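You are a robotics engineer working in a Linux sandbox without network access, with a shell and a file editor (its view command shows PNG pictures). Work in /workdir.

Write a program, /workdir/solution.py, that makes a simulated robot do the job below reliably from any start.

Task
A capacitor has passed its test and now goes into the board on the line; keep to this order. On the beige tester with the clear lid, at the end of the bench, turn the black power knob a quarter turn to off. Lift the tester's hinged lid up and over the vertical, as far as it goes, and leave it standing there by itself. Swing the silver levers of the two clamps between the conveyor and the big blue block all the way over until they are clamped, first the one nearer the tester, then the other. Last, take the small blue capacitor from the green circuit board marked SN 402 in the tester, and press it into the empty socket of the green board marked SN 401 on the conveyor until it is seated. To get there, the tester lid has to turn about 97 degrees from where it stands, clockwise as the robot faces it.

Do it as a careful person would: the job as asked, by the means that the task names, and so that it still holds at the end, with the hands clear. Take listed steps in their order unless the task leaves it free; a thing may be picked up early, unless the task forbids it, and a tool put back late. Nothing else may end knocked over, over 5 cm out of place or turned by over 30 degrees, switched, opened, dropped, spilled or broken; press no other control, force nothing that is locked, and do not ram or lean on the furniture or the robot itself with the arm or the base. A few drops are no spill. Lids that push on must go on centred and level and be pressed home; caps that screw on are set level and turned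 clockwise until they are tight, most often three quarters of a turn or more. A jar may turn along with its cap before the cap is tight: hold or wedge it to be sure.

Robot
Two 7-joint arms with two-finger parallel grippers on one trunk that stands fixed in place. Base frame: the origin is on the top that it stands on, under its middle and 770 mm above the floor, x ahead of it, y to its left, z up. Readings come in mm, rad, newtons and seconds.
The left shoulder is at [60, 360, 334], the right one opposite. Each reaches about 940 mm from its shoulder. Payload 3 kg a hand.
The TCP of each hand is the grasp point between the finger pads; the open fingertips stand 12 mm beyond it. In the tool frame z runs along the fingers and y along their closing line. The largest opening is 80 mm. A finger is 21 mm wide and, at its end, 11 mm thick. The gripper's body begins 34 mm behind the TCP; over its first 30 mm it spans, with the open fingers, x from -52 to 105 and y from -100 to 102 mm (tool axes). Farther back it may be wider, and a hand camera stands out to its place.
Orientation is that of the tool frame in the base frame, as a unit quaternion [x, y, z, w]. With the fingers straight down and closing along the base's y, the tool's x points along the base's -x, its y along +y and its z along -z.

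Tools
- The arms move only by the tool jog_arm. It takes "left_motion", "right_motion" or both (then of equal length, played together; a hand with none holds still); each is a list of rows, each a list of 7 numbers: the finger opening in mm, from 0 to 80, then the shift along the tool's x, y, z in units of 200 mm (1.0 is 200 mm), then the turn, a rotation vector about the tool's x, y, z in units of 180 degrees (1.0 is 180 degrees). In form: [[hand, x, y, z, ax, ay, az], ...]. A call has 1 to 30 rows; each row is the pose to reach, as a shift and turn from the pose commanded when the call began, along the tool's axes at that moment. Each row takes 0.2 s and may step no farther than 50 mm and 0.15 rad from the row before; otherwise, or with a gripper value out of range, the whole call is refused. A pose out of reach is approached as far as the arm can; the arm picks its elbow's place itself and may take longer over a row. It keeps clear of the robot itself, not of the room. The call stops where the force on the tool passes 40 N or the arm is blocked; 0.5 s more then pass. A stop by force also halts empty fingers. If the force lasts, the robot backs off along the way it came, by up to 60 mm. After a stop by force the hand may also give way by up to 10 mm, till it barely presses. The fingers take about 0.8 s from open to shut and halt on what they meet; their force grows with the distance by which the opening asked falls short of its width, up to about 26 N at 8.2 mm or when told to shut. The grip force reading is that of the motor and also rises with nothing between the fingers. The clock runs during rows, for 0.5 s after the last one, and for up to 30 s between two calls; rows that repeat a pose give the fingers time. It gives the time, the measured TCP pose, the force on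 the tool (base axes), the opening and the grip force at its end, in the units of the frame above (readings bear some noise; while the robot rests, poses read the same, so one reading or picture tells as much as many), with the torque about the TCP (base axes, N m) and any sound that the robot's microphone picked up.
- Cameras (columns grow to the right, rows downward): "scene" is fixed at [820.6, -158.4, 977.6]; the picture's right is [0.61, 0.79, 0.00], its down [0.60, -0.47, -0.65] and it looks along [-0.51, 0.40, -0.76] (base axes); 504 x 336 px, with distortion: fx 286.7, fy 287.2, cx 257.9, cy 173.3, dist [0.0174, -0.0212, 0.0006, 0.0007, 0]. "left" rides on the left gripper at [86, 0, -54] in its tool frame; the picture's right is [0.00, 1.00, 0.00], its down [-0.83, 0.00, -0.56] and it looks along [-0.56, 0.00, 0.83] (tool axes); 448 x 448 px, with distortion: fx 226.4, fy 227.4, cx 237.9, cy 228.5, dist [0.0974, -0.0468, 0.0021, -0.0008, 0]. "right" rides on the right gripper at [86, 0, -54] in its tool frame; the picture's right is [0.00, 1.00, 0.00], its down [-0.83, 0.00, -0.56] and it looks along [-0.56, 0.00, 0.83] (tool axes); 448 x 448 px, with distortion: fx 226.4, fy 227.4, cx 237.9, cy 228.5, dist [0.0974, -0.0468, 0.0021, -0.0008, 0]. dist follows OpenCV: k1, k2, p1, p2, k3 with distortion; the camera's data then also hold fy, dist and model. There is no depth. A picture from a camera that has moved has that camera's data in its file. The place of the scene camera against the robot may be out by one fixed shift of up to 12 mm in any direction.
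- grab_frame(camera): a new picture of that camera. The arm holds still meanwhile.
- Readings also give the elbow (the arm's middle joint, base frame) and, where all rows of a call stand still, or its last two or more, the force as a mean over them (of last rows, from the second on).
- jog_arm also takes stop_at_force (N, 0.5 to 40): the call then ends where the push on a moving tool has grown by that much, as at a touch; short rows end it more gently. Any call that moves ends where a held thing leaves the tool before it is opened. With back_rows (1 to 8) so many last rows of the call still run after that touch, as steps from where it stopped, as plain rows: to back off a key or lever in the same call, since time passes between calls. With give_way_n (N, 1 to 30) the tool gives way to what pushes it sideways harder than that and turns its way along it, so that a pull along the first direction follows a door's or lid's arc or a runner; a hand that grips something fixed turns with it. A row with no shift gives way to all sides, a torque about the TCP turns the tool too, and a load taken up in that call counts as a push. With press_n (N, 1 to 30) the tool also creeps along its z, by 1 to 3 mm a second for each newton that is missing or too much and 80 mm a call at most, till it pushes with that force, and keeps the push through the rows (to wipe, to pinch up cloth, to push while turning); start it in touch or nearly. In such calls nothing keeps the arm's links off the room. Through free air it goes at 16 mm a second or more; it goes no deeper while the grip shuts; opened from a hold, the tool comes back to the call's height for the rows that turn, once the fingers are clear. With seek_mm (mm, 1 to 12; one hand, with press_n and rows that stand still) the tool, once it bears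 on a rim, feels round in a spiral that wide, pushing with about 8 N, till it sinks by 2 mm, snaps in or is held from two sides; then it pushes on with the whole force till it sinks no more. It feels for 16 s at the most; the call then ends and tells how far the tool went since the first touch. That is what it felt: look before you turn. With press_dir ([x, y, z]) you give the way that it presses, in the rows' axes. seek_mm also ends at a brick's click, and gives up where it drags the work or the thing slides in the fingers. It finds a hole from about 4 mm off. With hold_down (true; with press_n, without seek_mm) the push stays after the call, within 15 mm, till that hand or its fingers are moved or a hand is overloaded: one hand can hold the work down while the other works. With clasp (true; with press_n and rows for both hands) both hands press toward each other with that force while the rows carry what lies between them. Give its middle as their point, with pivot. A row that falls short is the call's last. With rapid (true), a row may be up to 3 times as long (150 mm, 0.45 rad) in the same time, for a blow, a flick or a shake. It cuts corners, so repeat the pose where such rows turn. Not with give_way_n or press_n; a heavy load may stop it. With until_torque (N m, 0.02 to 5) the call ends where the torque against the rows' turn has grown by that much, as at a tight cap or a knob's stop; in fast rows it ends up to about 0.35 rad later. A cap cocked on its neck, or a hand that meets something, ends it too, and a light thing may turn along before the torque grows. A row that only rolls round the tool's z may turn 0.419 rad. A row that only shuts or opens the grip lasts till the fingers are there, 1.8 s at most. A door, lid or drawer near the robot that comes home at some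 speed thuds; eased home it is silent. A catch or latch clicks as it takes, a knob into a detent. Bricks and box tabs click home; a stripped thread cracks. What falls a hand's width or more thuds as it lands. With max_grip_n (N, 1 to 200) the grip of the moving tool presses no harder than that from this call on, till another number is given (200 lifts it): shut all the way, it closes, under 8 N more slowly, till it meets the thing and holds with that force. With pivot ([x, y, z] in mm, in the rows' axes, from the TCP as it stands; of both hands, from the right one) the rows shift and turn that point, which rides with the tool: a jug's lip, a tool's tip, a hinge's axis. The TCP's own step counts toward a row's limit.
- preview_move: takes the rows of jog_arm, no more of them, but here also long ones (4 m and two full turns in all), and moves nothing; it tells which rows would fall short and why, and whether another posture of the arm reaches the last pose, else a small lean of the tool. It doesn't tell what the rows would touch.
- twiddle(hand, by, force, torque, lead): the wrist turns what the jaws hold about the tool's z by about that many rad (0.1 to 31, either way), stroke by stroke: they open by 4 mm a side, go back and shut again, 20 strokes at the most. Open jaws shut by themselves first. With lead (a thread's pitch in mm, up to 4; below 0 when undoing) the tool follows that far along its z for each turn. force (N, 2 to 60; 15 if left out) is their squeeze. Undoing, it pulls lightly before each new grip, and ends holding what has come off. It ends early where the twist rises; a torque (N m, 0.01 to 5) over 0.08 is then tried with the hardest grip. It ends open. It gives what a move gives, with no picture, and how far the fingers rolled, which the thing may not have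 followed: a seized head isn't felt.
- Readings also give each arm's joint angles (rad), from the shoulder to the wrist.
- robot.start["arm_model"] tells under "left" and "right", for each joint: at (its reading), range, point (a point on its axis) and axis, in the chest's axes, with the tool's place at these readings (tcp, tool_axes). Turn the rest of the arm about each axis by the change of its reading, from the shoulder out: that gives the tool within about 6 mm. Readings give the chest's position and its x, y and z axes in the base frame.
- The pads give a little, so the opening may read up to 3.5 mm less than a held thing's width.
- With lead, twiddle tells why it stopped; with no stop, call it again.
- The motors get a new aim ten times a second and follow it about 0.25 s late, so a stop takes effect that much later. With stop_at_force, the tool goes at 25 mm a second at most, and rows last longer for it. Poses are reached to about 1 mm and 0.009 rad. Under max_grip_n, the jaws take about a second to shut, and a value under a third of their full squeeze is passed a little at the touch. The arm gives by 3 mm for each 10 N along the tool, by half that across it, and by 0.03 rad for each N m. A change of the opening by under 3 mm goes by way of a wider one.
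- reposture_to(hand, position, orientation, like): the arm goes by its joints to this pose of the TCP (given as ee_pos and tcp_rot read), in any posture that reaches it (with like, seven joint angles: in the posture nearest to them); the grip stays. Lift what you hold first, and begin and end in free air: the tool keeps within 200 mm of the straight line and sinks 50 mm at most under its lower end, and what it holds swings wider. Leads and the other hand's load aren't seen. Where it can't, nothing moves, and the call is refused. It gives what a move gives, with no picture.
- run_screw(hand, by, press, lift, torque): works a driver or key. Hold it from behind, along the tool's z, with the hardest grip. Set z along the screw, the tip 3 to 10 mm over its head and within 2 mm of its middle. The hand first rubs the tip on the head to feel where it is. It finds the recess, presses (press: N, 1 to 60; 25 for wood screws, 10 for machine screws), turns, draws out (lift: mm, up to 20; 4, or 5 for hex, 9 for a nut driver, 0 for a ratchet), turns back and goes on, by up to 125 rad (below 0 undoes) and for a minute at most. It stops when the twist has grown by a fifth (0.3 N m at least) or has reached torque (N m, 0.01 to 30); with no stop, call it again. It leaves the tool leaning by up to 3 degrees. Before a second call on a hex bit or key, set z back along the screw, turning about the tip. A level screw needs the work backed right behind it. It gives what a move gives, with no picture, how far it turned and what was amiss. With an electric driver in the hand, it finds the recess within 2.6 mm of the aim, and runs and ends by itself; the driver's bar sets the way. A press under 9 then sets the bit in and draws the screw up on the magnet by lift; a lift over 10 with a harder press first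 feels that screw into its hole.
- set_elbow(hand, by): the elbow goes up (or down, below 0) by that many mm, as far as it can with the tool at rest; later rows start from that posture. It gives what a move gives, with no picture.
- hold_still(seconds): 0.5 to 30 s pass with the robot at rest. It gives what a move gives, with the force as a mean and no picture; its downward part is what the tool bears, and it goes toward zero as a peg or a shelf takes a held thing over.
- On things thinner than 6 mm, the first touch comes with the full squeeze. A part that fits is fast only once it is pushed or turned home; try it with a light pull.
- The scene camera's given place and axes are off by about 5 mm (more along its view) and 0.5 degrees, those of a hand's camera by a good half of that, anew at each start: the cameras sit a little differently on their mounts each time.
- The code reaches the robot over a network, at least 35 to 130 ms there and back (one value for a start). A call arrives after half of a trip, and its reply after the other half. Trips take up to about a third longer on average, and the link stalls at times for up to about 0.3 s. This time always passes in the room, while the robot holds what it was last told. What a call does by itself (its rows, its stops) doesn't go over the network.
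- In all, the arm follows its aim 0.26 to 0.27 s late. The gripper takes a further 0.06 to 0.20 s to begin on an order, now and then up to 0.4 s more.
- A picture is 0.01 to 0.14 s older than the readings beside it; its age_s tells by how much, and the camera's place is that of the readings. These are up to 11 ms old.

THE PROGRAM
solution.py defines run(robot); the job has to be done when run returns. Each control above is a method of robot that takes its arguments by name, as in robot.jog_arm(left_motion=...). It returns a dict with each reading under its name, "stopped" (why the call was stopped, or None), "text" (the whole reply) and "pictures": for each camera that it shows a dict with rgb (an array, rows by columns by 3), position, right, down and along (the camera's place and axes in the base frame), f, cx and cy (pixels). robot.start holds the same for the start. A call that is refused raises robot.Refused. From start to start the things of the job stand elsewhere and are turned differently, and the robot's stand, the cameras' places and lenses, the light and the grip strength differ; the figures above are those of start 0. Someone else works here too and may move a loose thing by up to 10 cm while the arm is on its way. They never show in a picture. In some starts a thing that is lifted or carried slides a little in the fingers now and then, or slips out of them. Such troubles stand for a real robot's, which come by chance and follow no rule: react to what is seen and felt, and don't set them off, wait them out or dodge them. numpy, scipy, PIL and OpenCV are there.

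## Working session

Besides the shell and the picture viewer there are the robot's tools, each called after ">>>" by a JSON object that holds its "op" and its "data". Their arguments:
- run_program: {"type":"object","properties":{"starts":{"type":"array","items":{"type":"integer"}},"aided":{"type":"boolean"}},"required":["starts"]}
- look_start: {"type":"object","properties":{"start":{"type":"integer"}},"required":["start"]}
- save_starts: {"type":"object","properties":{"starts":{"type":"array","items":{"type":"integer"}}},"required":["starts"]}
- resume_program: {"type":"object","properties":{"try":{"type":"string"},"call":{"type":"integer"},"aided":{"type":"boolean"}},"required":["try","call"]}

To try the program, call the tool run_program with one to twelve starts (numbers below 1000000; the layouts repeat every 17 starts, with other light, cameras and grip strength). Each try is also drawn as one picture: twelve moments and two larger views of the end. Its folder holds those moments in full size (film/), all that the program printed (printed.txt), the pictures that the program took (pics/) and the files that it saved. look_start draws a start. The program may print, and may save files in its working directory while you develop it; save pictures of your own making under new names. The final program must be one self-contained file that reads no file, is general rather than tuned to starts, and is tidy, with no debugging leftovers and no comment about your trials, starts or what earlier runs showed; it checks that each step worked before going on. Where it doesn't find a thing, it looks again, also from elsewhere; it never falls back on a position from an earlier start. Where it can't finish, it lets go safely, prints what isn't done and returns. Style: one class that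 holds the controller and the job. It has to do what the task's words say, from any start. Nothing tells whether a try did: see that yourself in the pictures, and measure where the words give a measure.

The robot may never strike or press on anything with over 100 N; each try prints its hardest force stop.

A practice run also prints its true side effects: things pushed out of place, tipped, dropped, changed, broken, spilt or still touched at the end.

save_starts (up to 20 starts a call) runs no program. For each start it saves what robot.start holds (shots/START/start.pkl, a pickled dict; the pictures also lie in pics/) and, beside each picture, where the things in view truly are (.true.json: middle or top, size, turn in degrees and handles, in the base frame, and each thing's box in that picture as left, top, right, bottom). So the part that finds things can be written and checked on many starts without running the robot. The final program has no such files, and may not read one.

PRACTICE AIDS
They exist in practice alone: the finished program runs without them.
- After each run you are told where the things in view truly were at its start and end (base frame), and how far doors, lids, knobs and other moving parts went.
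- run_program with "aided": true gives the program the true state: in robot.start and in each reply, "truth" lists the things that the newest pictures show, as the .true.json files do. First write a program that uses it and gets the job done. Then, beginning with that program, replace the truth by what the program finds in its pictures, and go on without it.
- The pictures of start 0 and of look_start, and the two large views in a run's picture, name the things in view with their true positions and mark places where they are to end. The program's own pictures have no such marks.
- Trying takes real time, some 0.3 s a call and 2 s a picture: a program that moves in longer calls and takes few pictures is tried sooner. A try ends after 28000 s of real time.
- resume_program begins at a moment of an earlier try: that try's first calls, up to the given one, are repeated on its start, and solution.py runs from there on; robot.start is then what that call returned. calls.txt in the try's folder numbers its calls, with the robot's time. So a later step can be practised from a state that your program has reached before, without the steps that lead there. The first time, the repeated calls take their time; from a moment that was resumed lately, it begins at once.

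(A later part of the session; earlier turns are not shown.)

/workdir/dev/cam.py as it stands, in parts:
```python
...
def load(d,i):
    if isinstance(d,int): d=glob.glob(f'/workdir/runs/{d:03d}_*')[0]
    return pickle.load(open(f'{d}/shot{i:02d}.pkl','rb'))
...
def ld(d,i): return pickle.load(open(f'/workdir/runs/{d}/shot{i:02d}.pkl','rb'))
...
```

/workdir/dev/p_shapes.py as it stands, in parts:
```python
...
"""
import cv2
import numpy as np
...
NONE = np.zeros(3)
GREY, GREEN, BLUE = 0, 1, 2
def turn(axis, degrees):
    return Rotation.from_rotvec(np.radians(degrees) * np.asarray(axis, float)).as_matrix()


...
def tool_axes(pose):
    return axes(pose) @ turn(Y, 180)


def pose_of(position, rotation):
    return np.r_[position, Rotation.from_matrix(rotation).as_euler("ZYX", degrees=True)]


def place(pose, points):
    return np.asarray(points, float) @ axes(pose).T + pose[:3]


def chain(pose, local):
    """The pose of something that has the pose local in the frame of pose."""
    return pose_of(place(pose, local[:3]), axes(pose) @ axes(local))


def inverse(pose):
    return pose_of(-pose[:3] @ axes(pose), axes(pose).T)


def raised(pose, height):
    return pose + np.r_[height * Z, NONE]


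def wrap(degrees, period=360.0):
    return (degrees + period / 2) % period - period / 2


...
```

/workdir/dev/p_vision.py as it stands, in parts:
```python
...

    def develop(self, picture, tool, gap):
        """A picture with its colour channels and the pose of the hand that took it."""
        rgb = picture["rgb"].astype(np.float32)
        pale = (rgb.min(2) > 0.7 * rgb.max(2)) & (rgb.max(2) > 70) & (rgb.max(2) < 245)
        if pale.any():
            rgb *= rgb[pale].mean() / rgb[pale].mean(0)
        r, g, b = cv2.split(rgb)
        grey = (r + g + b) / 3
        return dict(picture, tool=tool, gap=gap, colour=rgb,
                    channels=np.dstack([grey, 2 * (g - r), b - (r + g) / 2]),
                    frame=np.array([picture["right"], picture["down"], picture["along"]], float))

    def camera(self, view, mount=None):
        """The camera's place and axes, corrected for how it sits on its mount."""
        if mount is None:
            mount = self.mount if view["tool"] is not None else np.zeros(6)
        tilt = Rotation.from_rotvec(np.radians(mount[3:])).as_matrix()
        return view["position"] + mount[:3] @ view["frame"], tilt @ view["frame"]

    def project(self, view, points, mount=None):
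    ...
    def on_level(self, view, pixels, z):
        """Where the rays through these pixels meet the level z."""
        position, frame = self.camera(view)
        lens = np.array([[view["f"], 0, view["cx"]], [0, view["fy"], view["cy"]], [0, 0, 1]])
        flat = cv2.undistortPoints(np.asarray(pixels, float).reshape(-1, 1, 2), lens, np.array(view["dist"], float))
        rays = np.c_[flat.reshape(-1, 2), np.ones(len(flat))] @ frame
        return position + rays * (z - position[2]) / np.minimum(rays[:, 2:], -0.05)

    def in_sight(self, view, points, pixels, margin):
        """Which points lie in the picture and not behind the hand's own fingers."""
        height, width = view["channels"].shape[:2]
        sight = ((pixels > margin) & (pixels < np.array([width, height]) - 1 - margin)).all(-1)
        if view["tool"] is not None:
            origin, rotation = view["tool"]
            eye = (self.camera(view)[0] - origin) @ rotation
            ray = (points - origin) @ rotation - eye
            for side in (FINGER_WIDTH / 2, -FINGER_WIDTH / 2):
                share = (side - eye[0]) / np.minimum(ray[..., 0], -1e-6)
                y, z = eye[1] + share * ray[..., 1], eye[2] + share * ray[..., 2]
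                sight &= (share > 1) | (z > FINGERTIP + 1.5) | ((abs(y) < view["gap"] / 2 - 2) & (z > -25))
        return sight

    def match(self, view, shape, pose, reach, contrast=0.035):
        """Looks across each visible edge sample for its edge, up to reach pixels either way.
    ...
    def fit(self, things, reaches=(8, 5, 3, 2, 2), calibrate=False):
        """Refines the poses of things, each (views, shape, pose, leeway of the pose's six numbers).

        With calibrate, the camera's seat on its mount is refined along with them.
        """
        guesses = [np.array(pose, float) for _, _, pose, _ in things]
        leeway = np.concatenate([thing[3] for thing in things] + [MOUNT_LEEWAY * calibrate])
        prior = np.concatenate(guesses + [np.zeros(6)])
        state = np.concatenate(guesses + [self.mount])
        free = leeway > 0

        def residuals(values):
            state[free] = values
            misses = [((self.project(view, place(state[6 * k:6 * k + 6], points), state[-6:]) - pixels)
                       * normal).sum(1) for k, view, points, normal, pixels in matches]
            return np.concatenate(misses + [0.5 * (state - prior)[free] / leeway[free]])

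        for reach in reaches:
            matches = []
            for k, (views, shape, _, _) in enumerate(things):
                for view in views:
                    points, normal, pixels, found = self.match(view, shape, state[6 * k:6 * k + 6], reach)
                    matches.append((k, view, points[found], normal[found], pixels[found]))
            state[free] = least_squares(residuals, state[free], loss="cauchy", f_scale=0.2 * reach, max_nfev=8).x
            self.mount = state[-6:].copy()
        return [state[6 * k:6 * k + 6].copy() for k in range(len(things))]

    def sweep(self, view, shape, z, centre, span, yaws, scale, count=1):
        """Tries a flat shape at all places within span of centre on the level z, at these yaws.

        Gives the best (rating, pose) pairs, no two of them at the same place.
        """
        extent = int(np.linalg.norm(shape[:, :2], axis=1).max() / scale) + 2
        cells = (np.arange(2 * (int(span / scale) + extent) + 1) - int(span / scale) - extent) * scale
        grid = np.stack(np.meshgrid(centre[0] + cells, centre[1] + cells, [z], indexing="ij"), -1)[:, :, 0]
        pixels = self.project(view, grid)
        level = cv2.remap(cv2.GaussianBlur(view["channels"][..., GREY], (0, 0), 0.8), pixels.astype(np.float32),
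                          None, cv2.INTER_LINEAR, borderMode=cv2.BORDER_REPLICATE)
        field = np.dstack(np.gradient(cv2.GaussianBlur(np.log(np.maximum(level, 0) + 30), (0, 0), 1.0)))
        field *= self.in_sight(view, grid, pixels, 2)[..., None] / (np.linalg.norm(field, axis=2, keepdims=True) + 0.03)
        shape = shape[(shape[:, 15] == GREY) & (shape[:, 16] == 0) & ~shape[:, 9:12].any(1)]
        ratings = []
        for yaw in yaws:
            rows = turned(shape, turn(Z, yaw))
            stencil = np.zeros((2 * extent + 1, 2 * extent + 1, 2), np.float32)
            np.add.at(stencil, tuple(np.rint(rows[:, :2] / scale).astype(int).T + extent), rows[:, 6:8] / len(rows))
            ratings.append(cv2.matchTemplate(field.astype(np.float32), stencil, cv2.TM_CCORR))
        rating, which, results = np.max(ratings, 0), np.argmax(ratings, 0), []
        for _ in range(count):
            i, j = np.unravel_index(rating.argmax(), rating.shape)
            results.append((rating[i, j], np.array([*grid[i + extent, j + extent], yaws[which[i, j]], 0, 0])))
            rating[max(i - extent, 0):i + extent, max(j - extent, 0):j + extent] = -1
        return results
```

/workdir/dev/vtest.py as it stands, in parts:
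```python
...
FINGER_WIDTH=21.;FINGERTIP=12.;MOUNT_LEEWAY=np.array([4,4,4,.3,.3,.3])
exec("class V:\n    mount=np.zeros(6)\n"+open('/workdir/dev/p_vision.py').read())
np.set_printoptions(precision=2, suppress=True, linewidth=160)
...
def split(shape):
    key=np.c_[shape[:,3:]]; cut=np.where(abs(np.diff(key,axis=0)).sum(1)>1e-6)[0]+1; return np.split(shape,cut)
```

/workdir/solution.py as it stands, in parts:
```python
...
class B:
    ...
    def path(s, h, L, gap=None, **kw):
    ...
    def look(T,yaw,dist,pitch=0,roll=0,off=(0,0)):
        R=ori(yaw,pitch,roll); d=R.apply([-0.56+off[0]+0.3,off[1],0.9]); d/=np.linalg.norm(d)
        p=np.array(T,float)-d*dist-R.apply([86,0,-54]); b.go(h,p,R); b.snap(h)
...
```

```bash
cd /workdir; cat > dev/p_motion.py <<'E'

class Job:
    """The controller of the arms and the job that they do."""

    def __init__(self, robot):
        self.robot = robot
        self.readings = dict(robot.start)
        self.opening = 80.0
        self.mount = np.zeros(6)
        self.tester = self.board = None
        self.views = {}

    # ------------------------------------------------------------------ motion

    def hand(self, side="left"):
        rotation = Rotation.from_quat(self.readings[side + "_tcp_rot"]).as_matrix()
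        return pose_of(self.readings[side + "_ee_pos"], rotation @ turn(Y, 180))

    def gap(self):
        return self.readings["left_finger_gap"]

    def force(self):
        return np.array(self.readings["left_force"])

    def jog(self, poses, side="left", **options):
        """One call of the arm through these poses. Gives why it was stopped, or None."""
        start = self.hand(side)
        back = tool_axes(start).T
        rows = [[self.opening if side == "left" else 80.0, *(back @ (pose[:3] - start[:3]) / 200).tolist(),
                 *(Rotation.from_matrix(back @ tool_axes(pose)).as_rotvec() / np.pi).tolist()] for pose in poses]
        self.readings.update(self.robot.jog_arm(**{side + "_motion": rows}, **options))
        self.jogged(poses, side, options)  #D
        return self.readings["stopped"]

    def follow(self, poses, step=40.0, side="left", **options):
        """Moves the hand through these poses, however far apart. Gives why it was stopped, or None."""
        poses = list(poses)
        while poses:
            route = [self.hand(side)]
            for pose in poses:
                change = pose - route[-1]
                count = np.ceil(max(np.linalg.norm(change[:3]) / step, abs(change[3:]).sum() / 7.5, 1))
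                route.extend(np.linspace(route[-1], pose, int(count) + 1)[1:])
            poses = route[23:]
            stopped = self.jog(route[1:23] + ([] if poses else route[-1:]), side, **options)
            if stopped:
                return stopped
        return None

    def settle(self, pose, within=0.3):
        """Takes out what the arm has fallen short of a pose in free air."""
        for _ in range(3):
            miss = pose - self.hand()
            if np.linalg.norm(miss[:3]) < within and abs(miss[3:]).max() < within:
                return
            self.follow([pose], step=15)
        if np.linalg.norm((pose - self.hand())[:3]) > 3:
            raise RuntimeError("the hand can't get to its place")

    def travel(self, goal):
        """Goes up, across and down to a pose; a long way leads round the shoulder, drawn in and high."""
        start, shoulder = self.hand(), SHOULDERS["left"]
        route = [start[:3].copy(), goal[:3].copy()]
        height = max(start[2], goal[2])
        if np.linalg.norm(goal[:2] - start[:2]) > 280:
            height = max(height, CRUISE_HEIGHT)
            first, last = (np.degrees(np.arctan2(*(pose[:3] - shoulder)[1::-1])) for pose in (start, goal))
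            if abs(last - first) > 40:
                route[1:1] = [shoulder + turn(Z, bearing) @ X * CRUISE_RADIUS
                              for bearing in np.linspace(first, last, int(abs(last - first) / 6) + 2)[1:-1]]
        poses = [np.r_[point[:2], height, angles]
                 for point, angles in zip(route, np.linspace(start[3:], goal[3:], len(route)))]
        stopped = self.follow(poses + [goal])
        if stopped and np.linalg.norm(self.force()) > 15:
            raise RuntimeError("something is in the arm's way")

    def fingers(self, opening):
        """Opens or shuts the fingers where the hand is. Gives the gap that they come to."""
        self.opening = float(opening)
        self.jog([self.hand()])
        return self.gap()

    def take_hold(self, pose, opening, width, approach=35.0):
        """Comes down along the fingers on a thing of this width and grips it. Tells whether it is held."""
        above = chain(pose, np.r_[approach * Z, NONE])
        self.opening = float(opening)
        self.travel(above)
        self.settle(above)
        if self.follow([pose], step=10, stop_at_force=8) is None and abs(self.fingers(0) - width + 1) < 3.5:
            return True
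        self.let_go(opening)
        return False

    def let_go(self, opening, distance=60.0):
        """Opens the fingers and draws them off along their length."""
        self.fingers(opening)
        self.follow([chain(self.hand(), np.r_[distance * Z, NONE])], step=20)

E
python3 - <<'E'
s=open('/workdir/dev/p_vision.py').read()
s=s.replace('''    def develop(self, picture, tool, gap):
        """A picture with its colour channels and the pose of the hand that took it."""
''','''    def look(self, target=None, yaw=0.0, distance=200.0, pitch=0.0, roll=0.0, aside=0.0):
        """A picture from the left hand: from where it is, or of a target from this far away.

        The target shows above the fingers; with aside, that much (a tangent) off the middle.
        """
        if target is not None:
            pose = np.r_[NONE, wrap(yaw), pitch, roll]
            sight = np.array([-0.28, aside, 0.96])
            pose[:3] = target[:3] - tool_axes(pose) @ (CAMERA + distance * sight / np.linalg.norm(sight))
            self.travel(pose)
        return self.develop(self.robot.grab_frame(camera="left")["pictures"]["left"])

    def develop(self, picture, side="left"):
        """A picture with its colour channels and the pose of the hand that took it."""
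        self.keep(picture, side)  #D
''')
s=s.replace('return dict(picture, tool=tool, gap=gap, colour=rgb,','return dict(picture, side=side, hand=self.hand(side), gap=self.readings[side + "_finger_gap"], colour=rgb,')
s=s.replace('mount = self.mount if view["tool"] is not None else np.zeros(6)','mount = self.mount * (view["side"] == "left")')
old=s[s.index('        if view["tool"] is not None:\n            origin'):s.index('        return sight\n')]
s=s.replace(old,'''        origin, rotation = view["hand"][:3], tool_axes(view["hand"])
        eye = (self.camera(view)[0] - origin) @ rotation
        ray = (points - origin) @ rotation - eye
        for face in (FINGER_WIDTH / 2, -FINGER_WIDTH / 2):
            share = (face - eye[0]) / np.minimum(ray[..., 0], -1e-6)
            y, z = eye[1] + share * ray[..., 1], eye[2] + share * ray[..., 2]
            sight &= (share > 1) | (z > FINGERTIP + 1.5) | ((abs(y) < view["gap"] / 2 - 2) & (z > -25))
''')
s=s.replace("rating[max(i - extent, 0):i + extent, max(j - extent, 0):j + extent] = -1","rating[max(i - 5, 0):i + 6, max(j - 5, 0):j + 6] = -1")
s=s.replace("Gives the best (rating, pose) pairs, no two of them at the same place.","Gives the best poses, no two of them at the same place.")
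s=s.replace("results.append((rating[i, j], np.array([*grid[i + extent, j + extent], yaws[which[i, j]], 0, 0])))","results.append(np.array([*grid[i + extent, j + extent], yaws[which[i, j]], 0, 0]))")
s=s.rstrip('\n')+'''

    def best_fit(self, views, shape, guesses, leeway):
        """Fits a shape from each of these guesses. Gives the best agreement and its pose."""
        poses = [self.fit([(views, shape, guess, leeway)], reaches=(6, 4, 3, 2))[0] for guess in guesses]
        return max(((self.agreement(views, shape, pose), pose) for pose in poses),
                   key=lambda rated: rated[0], default=(0.0, None))

    def swing(self, views, shape, pose, index, angles):
        """How far a part stands turned from a pose by its angle of this index; None if it isn't seen."""
        about = np.eye(6)[index]
        rough = max(angles, key=lambda angle: self.agreement(views, shape, pose + angle * about, within=1.5))
        fine, = self.fit([(views, shape, pose + rough * about, 10 * about)], reaches=(3, 2))
        self.note("swing", rough, fine[index] - pose[index], self.agreement(views, shape, fine, within=1.5))  #D
        return fine[index] - pose[index] if self.agreement(views, shape, fine, within=1.5) > 0.45 else None

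    def blots(self, view, channel, z):
        """The green or blue blots of a picture, laid on the level z, as (pose, width, length) of rectangles."""
        r, g, b = cv2.split(cv2.GaussianBlur(view["colour"], (0, 0), 0.7))
        mask = (g > 1.25 * r + 6) & (g > b) if channel == GREEN else b > 1.25 * np.maximum(r, g) + 6
        mask = cv2.morphologyEx(mask.astype(np.uint8), cv2.MORPH_CLOSE, np.ones((5, 5)))
        found = []
        for outline in cv2.findContours(mask, cv2.RETR_EXTERNAL, cv2.CHAIN_APPROX_SIMPLE)[0]:
            if cv2.contourArea(outline) > 40:
                flat = self.on_level(view, cv2.convexHull(outline), z)[:, :2]
                middle, (a, b), angle = cv2.minAreaRect(flat.astype(np.float32))
                found.append((np.array([*middle, z, wrap(angle + 90 * (a > b), 180), 0, 0]), min(a, b), max(a, b)))
        return found

'''
open('/workdir/dev/p_vision.py','w').write(s)
E
cat > dev/p_debug.py <<'E'

import pickle, time
np.set_printoptions(precision=2, suppress=True, linewidth=200)
def _keep(self, picture, side):
    if getattr(self, 'offline', False): return
    self.n = getattr(self, 'n', 0) + 1
    d = dict(picture); d['cam'] = side
    for h in ('left', 'right'): d[h + '_p'] = np.array(self.readings[h + '_ee_pos']); d[h + '_q'] = np.array(self.readings[h + '_tcp_rot']); d[h + '_gap'] = self.readings[h + '_finger_gap']
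    d['mount'] = self.mount.copy()
    pickle.dump(d, open(f'shot{self.n - 1:02d}.pkl', 'wb'))
    self.note('shot', self.n - 1)
def _note(self, *a):
    line = ' '.join(str(round(float(x), 2)) if isinstance(x, (float, np.floating)) else str(x) for x in a)
    if getattr(self, 'offline', False): print(line)
    else: open('log.txt', 'a').write(line + '\n')
def _jogged(self, poses, side, options):
    r = self.readings; self.calls = getattr(self, 'calls', 0) + 1
    self.note(f"  t={r['t']:.1f}", side[0], len(poses), self.hand(side).round(1), 'e', (self.hand(side) - poses[-1]).round(1), 'F', r[side + '_force'], 'T', r[side + '_torque'], 'g', r[side + '_finger_gap'], r[side + '_grip_force'], options or '', (r['stopped'] or '')[:150], r.pop('heard', '') or '', r['text'][-420:] if 'seek_mm' in options else '')
Job.keep, Job.note, Job.jogged = _keep, _note, _jogged
E
cat > build.py <<'E'
import sys,re
parts=['shapes','models','motion','vision','find','job']
s=''.join(open(f'/workdir/dev/p_{p}.py').read() for p in parts)
if 'final' in sys.argv:
    s=''.join(l for l in s.splitlines(True) if not l.rstrip().endswith('#D'))
else:
    s+=open('/workdir/dev/p_debug.py').read()
    for a in sys.argv[1:]: s+='\n'+open(a).read()
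open('/workdir/solution.py','w').write(s)
compile(s,'solution.py','exec'); print(len(s.splitlines()),'lines')
E
cat > dev/p_find.py <<'E'
    # ------------------------------------------------------------------ finding things

    def lookouts(self, bearings):
        """Pictures from high up, at these bearings from the left shoulder."""
        for bearing in bearings:
            self.travel(np.r_[SHOULDERS["left"] + turn(Z, bearing) @ X * CRUISE_RADIUS + 450 * Z, NONE])
            yield self.look()

    def spot_tester(self, view):
        middle = self.on_level(view, [view["cx"], 0.7 * view["cy"]], TESTER_HEIGHT)[0]
        guesses = self.sweep(view, TESTER, TESTER_HEIGHT, middle, 300, np.arange(-180, 180, 4), 3, count=8)
        agreement, pose = self.best_fit([view], TESTER, guesses, [20, 20, 8, 10, 0, 0])
        self.note("tester", agreement, pose)  #D
        return pose if agreement > 0.65 else None

    def find_tester(self):
        """Finds the tester and, from the different views of it, how the camera sits on the hand."""
        first = self.develop(self.robot.start["pictures"]["left"])
        for view in itertools.chain([first], self.lookouts([90, 110, 65, 40, 130, 10, -20])):
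            pose = self.spot_tester(view)
            if pose is None:
                continue
            panel, yaw = place(pose, PANEL), pose[3]
            views = [view, self.look(panel, yaw + 30, 280, aside=0.25),
                     self.look(panel, yaw, 240, pitch=-15, roll=12), self.look(panel, yaw - 45, 240, pitch=12),
                     self.look(pose, yaw - 90, 190)]
            self.tester, = self.fit([(views, TESTER, pose, [20, 20, 20, 5, 0, 0])], (10, 6, 4, 3, 2, 2), True)
            self.views["tester"] = views
            self.note("TESTER", self.tester, self.mount, self.agreement(views, TESTER, self.tester))  #D
            if self.agreement(views, TESTER, self.tester) > 0.6:
                return
            self.mount = np.zeros(6)
        raise RuntimeError("the tester wasn't found")

    def spot_board(self, view):
        """The line's board in one picture: a green blot off the tester whose size tells its height."""
        eye, guesses = self.camera(view)[0], []
        for pose, width, length in self.blots(view, GREEN, 0):
            if abs(width / length * BOARD_SIZE[1] / BOARD_SIZE[0] - 1) < 0.2:
                pose[:3] = eye + (pose[:3] - eye) * BOARD_SIZE.sum() / (width + length)
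                if 0 < pose[2] < 250 and np.linalg.norm(pose[:3] - place(self.tester, PANEL)) > 250:
                    guesses += [pose, pose + [0, 0, 0, 180, 0, 0]]
        agreement, pose = self.best_fit([view], BOARD, guesses, [20, 20, 20, 10, 0, 0])
        self.note("board", agreement, pose, guesses)  #D
        return pose if agreement > 0.65 else None

    def find_board(self):
        """Finds the board on the conveyor, and refines the camera's seat on these views as well."""
        first = self.develop(self.robot.start["pictures"]["right"], "right")
        for view in itertools.chain([first], self.lookouts([-20, -45, 5, 30])):
            pose = self.spot_board(view)
            if pose is None:
                continue
            yaw = wrap(pose[3], 180)
            views = [self.look(pose, yaw, 300, aside=0.25)]
            pose = self.spot_board(views[0])
            if pose is None:
                continue
            views += [self.look(pose, yaw + 40, 190, aside=-0.3), self.look(pose, yaw, 190, pitch=15),
                      self.look(pose, yaw - 40, 190, pitch=-12, roll=12, aside=0.3), self.look(pose, yaw - 80, 170)]
            _, self.board = self.fit([(self.views["tester"], TESTER, self.tester, [20, 20, 20, 5, 0, 0]),
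                                      (views, BOARD, pose, [20, 20, 20, 5, 1, 1])], (5, 3, 2, 2), True)
            self.views["board"] = views
            self.note("BOARD", self.board, self.mount, self.agreement(views, BOARD, self.board))  #D
            if self.agreement(views, BOARD, self.board) > 0.65:
                return
        raise RuntimeError("the board on the conveyor wasn't found")

    def spot_clamps(self, view):
        """The poses of the clamps that show in one picture; they stand beside the board and square to it."""
        shape, yaws = np.vstack([CLAMP, CLAMP_END]), [wrap(self.board[3]), wrap(self.board[3] + 180)]
        clamps = []
        for guess in self.sweep(view, shape, self.board[2] + CLAMP_OVER_BOARD, self.board, 200, yaws, 1.5, count=8):
            agreement, pose = self.best_fit([view], shape, [guess], [8, 8, 2, 1, 0, 0])
            self.note("clamp", agreement, pose)  #D
            if (agreement > 0.6 and all(np.linalg.norm(pose[:2] - other[:2]) > 50 for other in clamps)
                    and self.lever_angle([view], pose) is not None):
                clamps.append(pose)
        return clamps

    def find_clamps(self):
        """The two clamps, the one nearer the tester first."""
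        yaw = wrap(self.board[3], 180)
        more = (self.look(self.board + np.r_[ahead, 0, 0, NONE], yaw + swivel, 300)
                for ahead, swivel in ((60, 0), (60, -40), (60, 40), (-60, 0)))
        for view in itertools.chain(self.views["board"][:1], more):
            clamps = self.spot_clamps(view)
            if len(clamps) == 2:
                return sorted(clamps, key=lambda clamp: np.linalg.norm(clamp[:2] - self.tester[:2]))
        raise RuntimeError("the two clamps weren't found")

    def lever_angle(self, views, clamp):
        return self.swing(views, LEVER, clamp, 3, np.arange(-66, 9, 3))

    def spot_capacitor(self, view, z, near):
        """The blue blot of the capacitor's size that lies nearest to a place, laid on the level z."""
        poses = [pose for pose, width, length in self.blots(view, BLUE, z) if 12 < width < 55 and 30 < length < 85]
        return min(poses, key=lambda pose: np.linalg.norm(pose[:2] - near[:2]), default=None)

    def measure_capacitor(self, near):
        """The capacitor's pose from two close views of where it is thought to be; None if it isn't there."""
        views, normal, moment = [], np.zeros((3, 3)), np.zeros(3)
        for swivel, aside in ((-25, 0.3), (0, -0.15)):
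            views.append(self.look(near, near[3] + swivel, 170, aside=aside))
            near = self.spot_capacitor(views[-1], near[2], near)
            if near is None:
                return None
            eye = self.camera(views[-1])[0]
            ray = (near[:3] - eye) / np.linalg.norm(near[:3] - eye)
            normal += np.eye(3) - np.outer(ray, ray)
            moment += eye - ray * (ray @ eye)
        near[:3] = np.linalg.solve(normal, moment)
        agreement, pose = self.best_fit(views, CAPACITOR, [near], [10, 10, 10, 10, 3, 3])
        self.note("CAPACITOR", agreement, pose, near)  #D
        return pose if agreement > 0.6 else None

E
cat > dev/p_job.py <<'E'
    # ------------------------------------------------------------------ the steps

    def switch_off(self):
        self.find_tester()
        views = self.views["tester"][-1:]
        for attempt in range(5):
            angle = self.swing(views, POINTER, self.tester, 3, np.arange(-105, 20, 5))
            if angle is not None and abs(angle) < 4:
                return
            if angle is not None and attempt < 4:
                if self.take_hold(chain(self.tester, np.r_[KNOB_GRIP, angle, 0, 0]), 30, 10):
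                    self.follow([np.r_[self.hand()[:3], self.tester[3] + yaw, 0, 0]
                                 for yaw in [*np.arange(angle, -8, 5)[1:], -5, -2, 1, 3]])
                    self.let_go(30)
            self.opening = 80.0
            views = [self.look(self.tester, self.tester[3] - 20 * attempt, 180)]
        raise RuntimeError("the knob doesn't stand at OFF")

    def lid_grip(self, angle):
        """The hand's pose on the handle with the lid at this angle; it leans less than the lid does."""
        position = HINGE + turn(Y, angle) @ HANDLE_GRIP
        return chain(self.tester, pose_of(position, turn(Y, 0.45 * angle) @ turn(Z, 90)))

    def open_lid(self):
        hinge = chain(self.tester, np.r_[HINGE, NONE])
        views = self.views["tester"][:4]
        for attempt in range(5):
            angle = self.swing(views, HANDLE, hinge, 4, np.arange(-2, 106))
            if angle is not None and angle > LID_OPEN - 2.5:
                self.follow([self.lid_grip(LID_OPEN / 2) * [1, 1, 0, 1, 0, 0] + np.r_[CRUISE_HEIGHT * Z, NONE]])
                return
            if angle is None:
                views = [self.look(place(hinge, 60 * Z), hinge[3] + 90 - 30 * attempt, 300)]
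                continue
            if attempt < 4 and self.take_hold(self.lid_grip(angle), 30, 10):
                if not self.follow([self.lid_grip(a) for a in np.arange(angle + 2, LID_OPEN - 6, 3)]):
                    self.follow([self.lid_grip(a) for a in np.arange(LID_OPEN - 6, LID_OPEN + 6)], stop_at_force=6)
                self.let_go(26)
            views = [self.look()]
        raise RuntimeError("the lid doesn't stand open")

    def close_clamp(self, clamp):
        self.opening = 80.0
        views = [self.look(clamp, clamp[3], 170), self.look(clamp, clamp[3] - 58, 150)]
        clamp, = self.fit([(views, CLAMP, clamp, [5, 5, 3, 0.3, 0, 0])], (4, 3, 2, 2))
        self.note("CLAMP", clamp, self.agreement(views, CLAMP, clamp))  #D
        for attempt in range(5):
            angle = self.lever_angle(views, clamp)
            if angle is not None and angle > -2.5:
                return
            if angle is not None and attempt < 4:
                arc = [chain(clamp, np.r_[turn(Z, a) @ LEVER_GRIP, a, 0, 0])
                       for a in [angle, *np.arange(angle, -6, 4)[1:], -4, -2, 0, 2, 4, 5 + attempt]]
                if self.take_hold(arc[0], 20, 6.5):
                    self.follow(arc[1:])
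                    self.let_go(20, 40)
            self.opening = 80.0
            views = [self.look(clamp, clamp[3] - 20 * attempt, 150)]
        raise RuntimeError("a clamp's lever isn't all the way over")

    def close_clamps(self):
        self.opening = 80.0
        self.find_board()
        for clamp in self.find_clamps():
            self.close_clamp(clamp)

    def move_capacitor(self):
        self.opening = 80.0
        capacitor = self.measure_capacitor(chain(self.tester, np.r_[PANEL + 13 * Z, NONE]))
        grip = np.r_[capacitor[:3] + 9 * Z, capacitor[3], 0, 0]
        self.take_hold(grip, 70, 50)
        held = chain(inverse(grip), capacitor)
        self.look()
        self.follow([raised(self.hand(), 12)], step=4)
        self.follow([raised(self.hand(), 40)], step=15)
        view = self.look()
        agreement, pose = self.best_fit([view], CAPACITOR, [chain(self.hand(), held)], [5, 1, 5, 1, 5, 1])
        held = chain(inverse(self.hand()), pose)
        self.note("held", agreement, held)  #D
        seat = chain(self.board, SEATED)
        self.travel(chain(raised(seat, 40), inverse(held)))
        for height in (10, 10, 7):
            view = self.look()
            agreement, pose = self.best_fit([view], CAPACITOR, [chain(self.hand(), held)], [5, 1, 5, 1, 5, 1])
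            held = chain(inverse(self.hand()), pose)
            fits, board = self.best_fit([view], BOARD, [self.board], [5, 5, 0, 2, 0, 0])
            self.note("held", agreement, held, "board", fits, board)  #D
            seat = chain(board, SEATED)
            self.settle(chain(raised(seat, height), inverse(held)), 0.15)
        for height in (5, 4, 3, 2, 1, 0, -1, -2, -3, -4, -5, -6, -7, -8, -9, -10):
            self.jog([raised(self.hand(), -1)] * 3)
            view = self.look()
            agreement, pose = self.best_fit([view], CAPACITOR, [chain(self.hand(), held)], [5, 1, 5, 1, 5, 1])
            self.note("in socket", agreement, chain(inverse(board), pose))  #D
            if self.force()[2] > 22:
                break
        self.let_go(66)
        self.opening = 80.0
        pose = self.measure_capacitor(seat)
        self.note("in socket", chain(inverse(board), pose))  #D

    def run(self):
        steps = [("switching the tester off", self.switch_off), ("opening the lid", self.open_lid),
                 ("closing the clamps", self.close_clamps), ("seating the capacitor", self.move_capacitor)]
        self.follow([np.r_[SHOULDERS["right"] + [340, 0, max(self.hand("right")[2], 420)], NONE]], side="right")
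        for name, step in steps:
            self.note("==", name)  #D
            step()


def run(robot):
    Job(robot).run()
E
sed -i 's/^import cv2$/import itertools\n\nimport cv2/' dev/p_shapes.py
python3 - <<'E'
s=open('/workdir/dev/p_vision.py').read()
s=s.replace("leeway = np.concatenate([thing[3] for thing in things] + [MOUNT_LEEWAY * calibrate])","leeway = np.concatenate([thing[3] for thing in things] + [MOUNT_LEEWAY * calibrate])")
open('/workdir/dev/p_vision.py','w').write(s)
E
python3 build.py
cat > dev/off.py <<'E'
import sys,pickle,json,glob; sys.path.insert(0,'/workdir/dev')
exec(open('/workdir/solution.py').read())
from cam import ld,pad
class R: pass
def job(start=None):
    r=R(); r.start=pickle.load(open(f'/workdir/shots/{start or 0}/start.pkl','rb')); j=Job(r); j.offline=True; return j
def lv(j,d,i):
    p=ld(d,i); h=p['cam']
    j.readings.update({h+'_ee_pos':p[h+'_p'],h+'_tcp_rot':p[h+'_q'],h+'_finger_gap':p[h+'_gap']})
    if 'mount' in p: j.mount=p['mount']
    return j.develop(p,h)
def draw(v,view,items,k=3,box=None,reach=2):
    im=cv2.resize(view['rgb'][:,:,::-1],None,fx=k,fy=k,interpolation=cv2.INTER_CUBIC); allp=[]
    for shape,pose in items:
        pts,n,px,f=v.match(view,shape,pose,reach); q=v.project(view,place(pose,pts)); allp.append(q)
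        for a,b,ok,nn in zip(q,px,f,n):
            good=ok and abs((a-b)@nn)<1
            cv2.circle(im,tuple(np.rint((a+.5)*k-.5).astype(int)),1,(0,255,255) if good else (0,0,255),-1)
    if box is None: return im
    c=np.vstack(allp).mean(0); x,y=np.clip(c-box/2,0,448-box).astype(int); return im[y*k:(y+box)*k,x*k:(x+box)*k]
def truth(s,name):
    return [t for c in ('scene','left','right') for t in json.load(open(f'/workdir/shots/{s}/pics/000_{c}.true.json'))['things'] if name in t['name']][0]
E
cat > /tmp/r.py <<'E'
exec(open('/workdir/dev/off.py').read())
for s in range(17):
    j=job(s); j.note=lambda *a:L.append(a); L=[]
    p=j.spot_tester(j.develop(j.robot.start['pictures']['left'])); j.tester=np.r_[truth(s,'switch')['pivot'],NONE]
    w=j.develop(j.robot.start['pictures']['right'],'right'); b=j.spot_board(w)
    print(s,'T %.2f'%L[0][1],L[0][2][:4]-j.tester[:4],'B %.2f'%L[1][1],None if b is None else b[:4]-[*truth(s,'401 socket')['top'],0],end=' ')
    if b is not None:
        j.board=b; C=j.spot_clamps(w); print([c[:4]-b[:4] for c in C],[round(float(l[1]),2) for l in L if l[0]=='clamp'])
    else: print()
E
python3 /tmp/r.py
```

```text
705 lines
0 T 0.98 [-3.14 -3.39  3.22 -0.03] B 0.94 [ 0.02 -0.44 -5.14  0.3 ] [array([ 85.01, -73.36,  49.87,   0.08]), array([-0.18, 17.11, 34.3 ,  0.32]), array([ -27.41,   67.21,   38.96, -180.19]), array([ 118.15,  -20.95,   49.62, -180.01]), array([81.47, 38.86, 53.63, -0.19]), array([ 125.84,  106.04,   39.86, -179.35])] [0.94, 0.65, 0.77, 0.67, 0.52, 0.58, 0.62, 0.67]
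1 T 0.88 [-2.33 -1.43  1.54 -0.08] B 0.00 None 
2 T 0.41 [ 684.26 -651.98  -11.16   88.64] B 0.94 [-2.22  0.44 -1.98  0.26] [array([ 86.47, -73.96,  48.24,  -0.18]), array([ -24.31,   66.03,   35.84, -180.05]), array([ -12.09,  -27.05,   42.12, -179.84]), array([ 119.43,  -21.69,   47.69, -180.45])] [0.94, 0.75, 0.79, 0.62, 0.77, 0.71, 0.81, 0.63]
3 T 0.88 [-2.6   0.56  1.38 -0.17] B 0.94 [ 0.98 -0.34 -1.43  0.04] [array([ 86.09, -73.52,  47.12,  -0.21]), array([ 110.8 ,  -21.41,   48.33, -180.31]), array([ -25.12,   69.42,   33.97, -180.52]), array([-20.53, -70.83,  66.05,  -0.05])] [0.96, 0.88, 0.69, 0.79, 0.73, 0.77, 0.73, 0.69]
4 T 0.83 [ 0.24 -0.48 -2.31  0.19] B 0.00 None 
5 T 0.99 [ 0.7  -6.58 -4.92  0.19] B 0.94 [-2.15 -0.52 -0.03  0.09] [array([ 84.19, -72.1 ,  50.52,  -0.29]), array([99.09, 53.7 , 35.06, -0.29]), array([ 108.66,  -19.9 ,   52.55, -180.51]), array([-4.19, 22.19, 40.23, -0.24]), array([ 126.8 ,  105.22,   38.33, -179.92]), array([ -22.83,  -26.18,   21.13, -180.19]), array([ -29.18,   74.47,   40.29, -180.11])] [0.96, 0.73, 0.9, 0.65, 0.65, 0.81, 0.75, 0.65]
6 T 0.88 [ 4.54  2.17 -4.81  0.05] B 0.00 None 
7 T 0.88 [ 0.85 -0.76 -3.51 -0.02] B 0.00 None 
8 T 0.82 [ 1.1  -2.01 -3.03  0.  ] B 0.00 None 
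9 T 0.88 [-3.4  -2.17  4.46  0.28] B 0.00 None 
10 T 0.98 [-2.67 -1.69 -2.33  0.1 ] B 0.00 None 
11 T 0.86 [ 0.47  1.9  -4.09 -0.32] B 0.00 None 
12 T 0.98 [-2.69 -4.09  2.33  0.04] B 0.94 [ 0.17 -2.37 -3.43 -0.42] [array([ 81.2 , -72.06,  52.56,   0.03]), array([106.8 , -20.19,  53.12, 179.35]), array([-30.72,  75.41,  39.31, 180.02]), array([-23.56, -16.58,  51.05, 180.18]), array([   2.02, -158.78,   59.99,  180.15]), array([95.95, 51.79, 39.11,  0.17])] [0.96, 0.87, 0.77, 0.75, 0.79, 0.73, 0.85, 0.81]
13 T 0.83 [ 1.51  2.73 -3.79  0.05] B 0.00 None 
14 T 0.88 [-2.31 -4.15  0.79 -0.08] B 0.00 None 
15 T 0.90 [-1.74 -2.77  1.19  0.33] B 0.00 None 
16 T 0.44 [576.12 -51.55  -1.26  -0.17] B 0.00 None 
```

```bash
cd /workdir; python3 - <<'E'
import cv2,numpy as np
ims=[cv2.imread(f'/workdir/shots/{s}/pics/000_right.png') for s in (1,4,6,7,10,11)]
cv2.imwrite('/workdir/v/s.png',np.vstack([np.hstack(ims[:3]),np.hstack(ims[3:])]))
E
cat > /tmp/r.py <<'E'
exec(open('/workdir/dev/off.py').read())
for s in (1,4,6,7,10,11):
    j=job(s); w=j.develop(j.robot.start['pictures']['right'],'right')
    print(s,[(p[:4].round(),round(a),round(b)) for p,a,b in j.blots(w,GREEN,157) if b>30])
    px=j.project(w,np.array([truth(s,'401 socket')['top']])+np.array([[30,30,0],[30,-30,0],[-15,70,0],[30,-70,0]])).round().astype(int); print([w['colour'][y,x].round() for x,y in px])
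E
python3 /tmp/r.py
```

```text
1 [(array([531.,  73., 157.,  -1.]), 58, 152)]
[array([128., 174., 157.], dtype=float32), array([121., 171., 151.], dtype=float32), array([124., 168., 155.], dtype=float32), array([117., 169., 149.], dtype=float32)]
4 [(array([530.,  27., 157.,   0.]), 58, 62), (array([486.,  27., 157.,   0.]), 11, 56)]
[array([154., 172., 169.], dtype=float32), array([100., 134., 119.], dtype=float32), array([144., 168., 162.], dtype=float32), array([107., 138., 127.], dtype=float32)]
6 [(array([529.,  73., 157.,  -1.]), 59, 154)]
[array([135., 179., 164.], dtype=float32), array([135., 178., 165.], dtype=float32), array([138., 181., 167.], dtype=float32), array([135., 177., 163.], dtype=float32)]
7 [(array([542.,  73., 157.,   0.]), 30, 152)]
[array([127., 166., 150.], dtype=float32), array([108., 152., 133.], dtype=float32), array([156., 184., 177.], dtype=float32), array([107., 151., 134.], dtype=float32)]
10 [(array([593.,  74., 157.,  -0.]), 40, 158)]
[array([ 77., 109.,  95.], dtype=float32), array([ 75., 110.,  96.], dtype=float32), array([108., 128., 124.], dtype=float32), array([ 77., 111.,  97.], dtype=float32)]
11 [(array([532.,  25., 157.,   0.]), 61, 154)]
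[array([105., 146., 129.], dtype=float32), array([110., 151., 135.], dtype=float32), array([114., 153., 140.], dtype=float32), array([100., 142., 125.], dtype=float32)]
```

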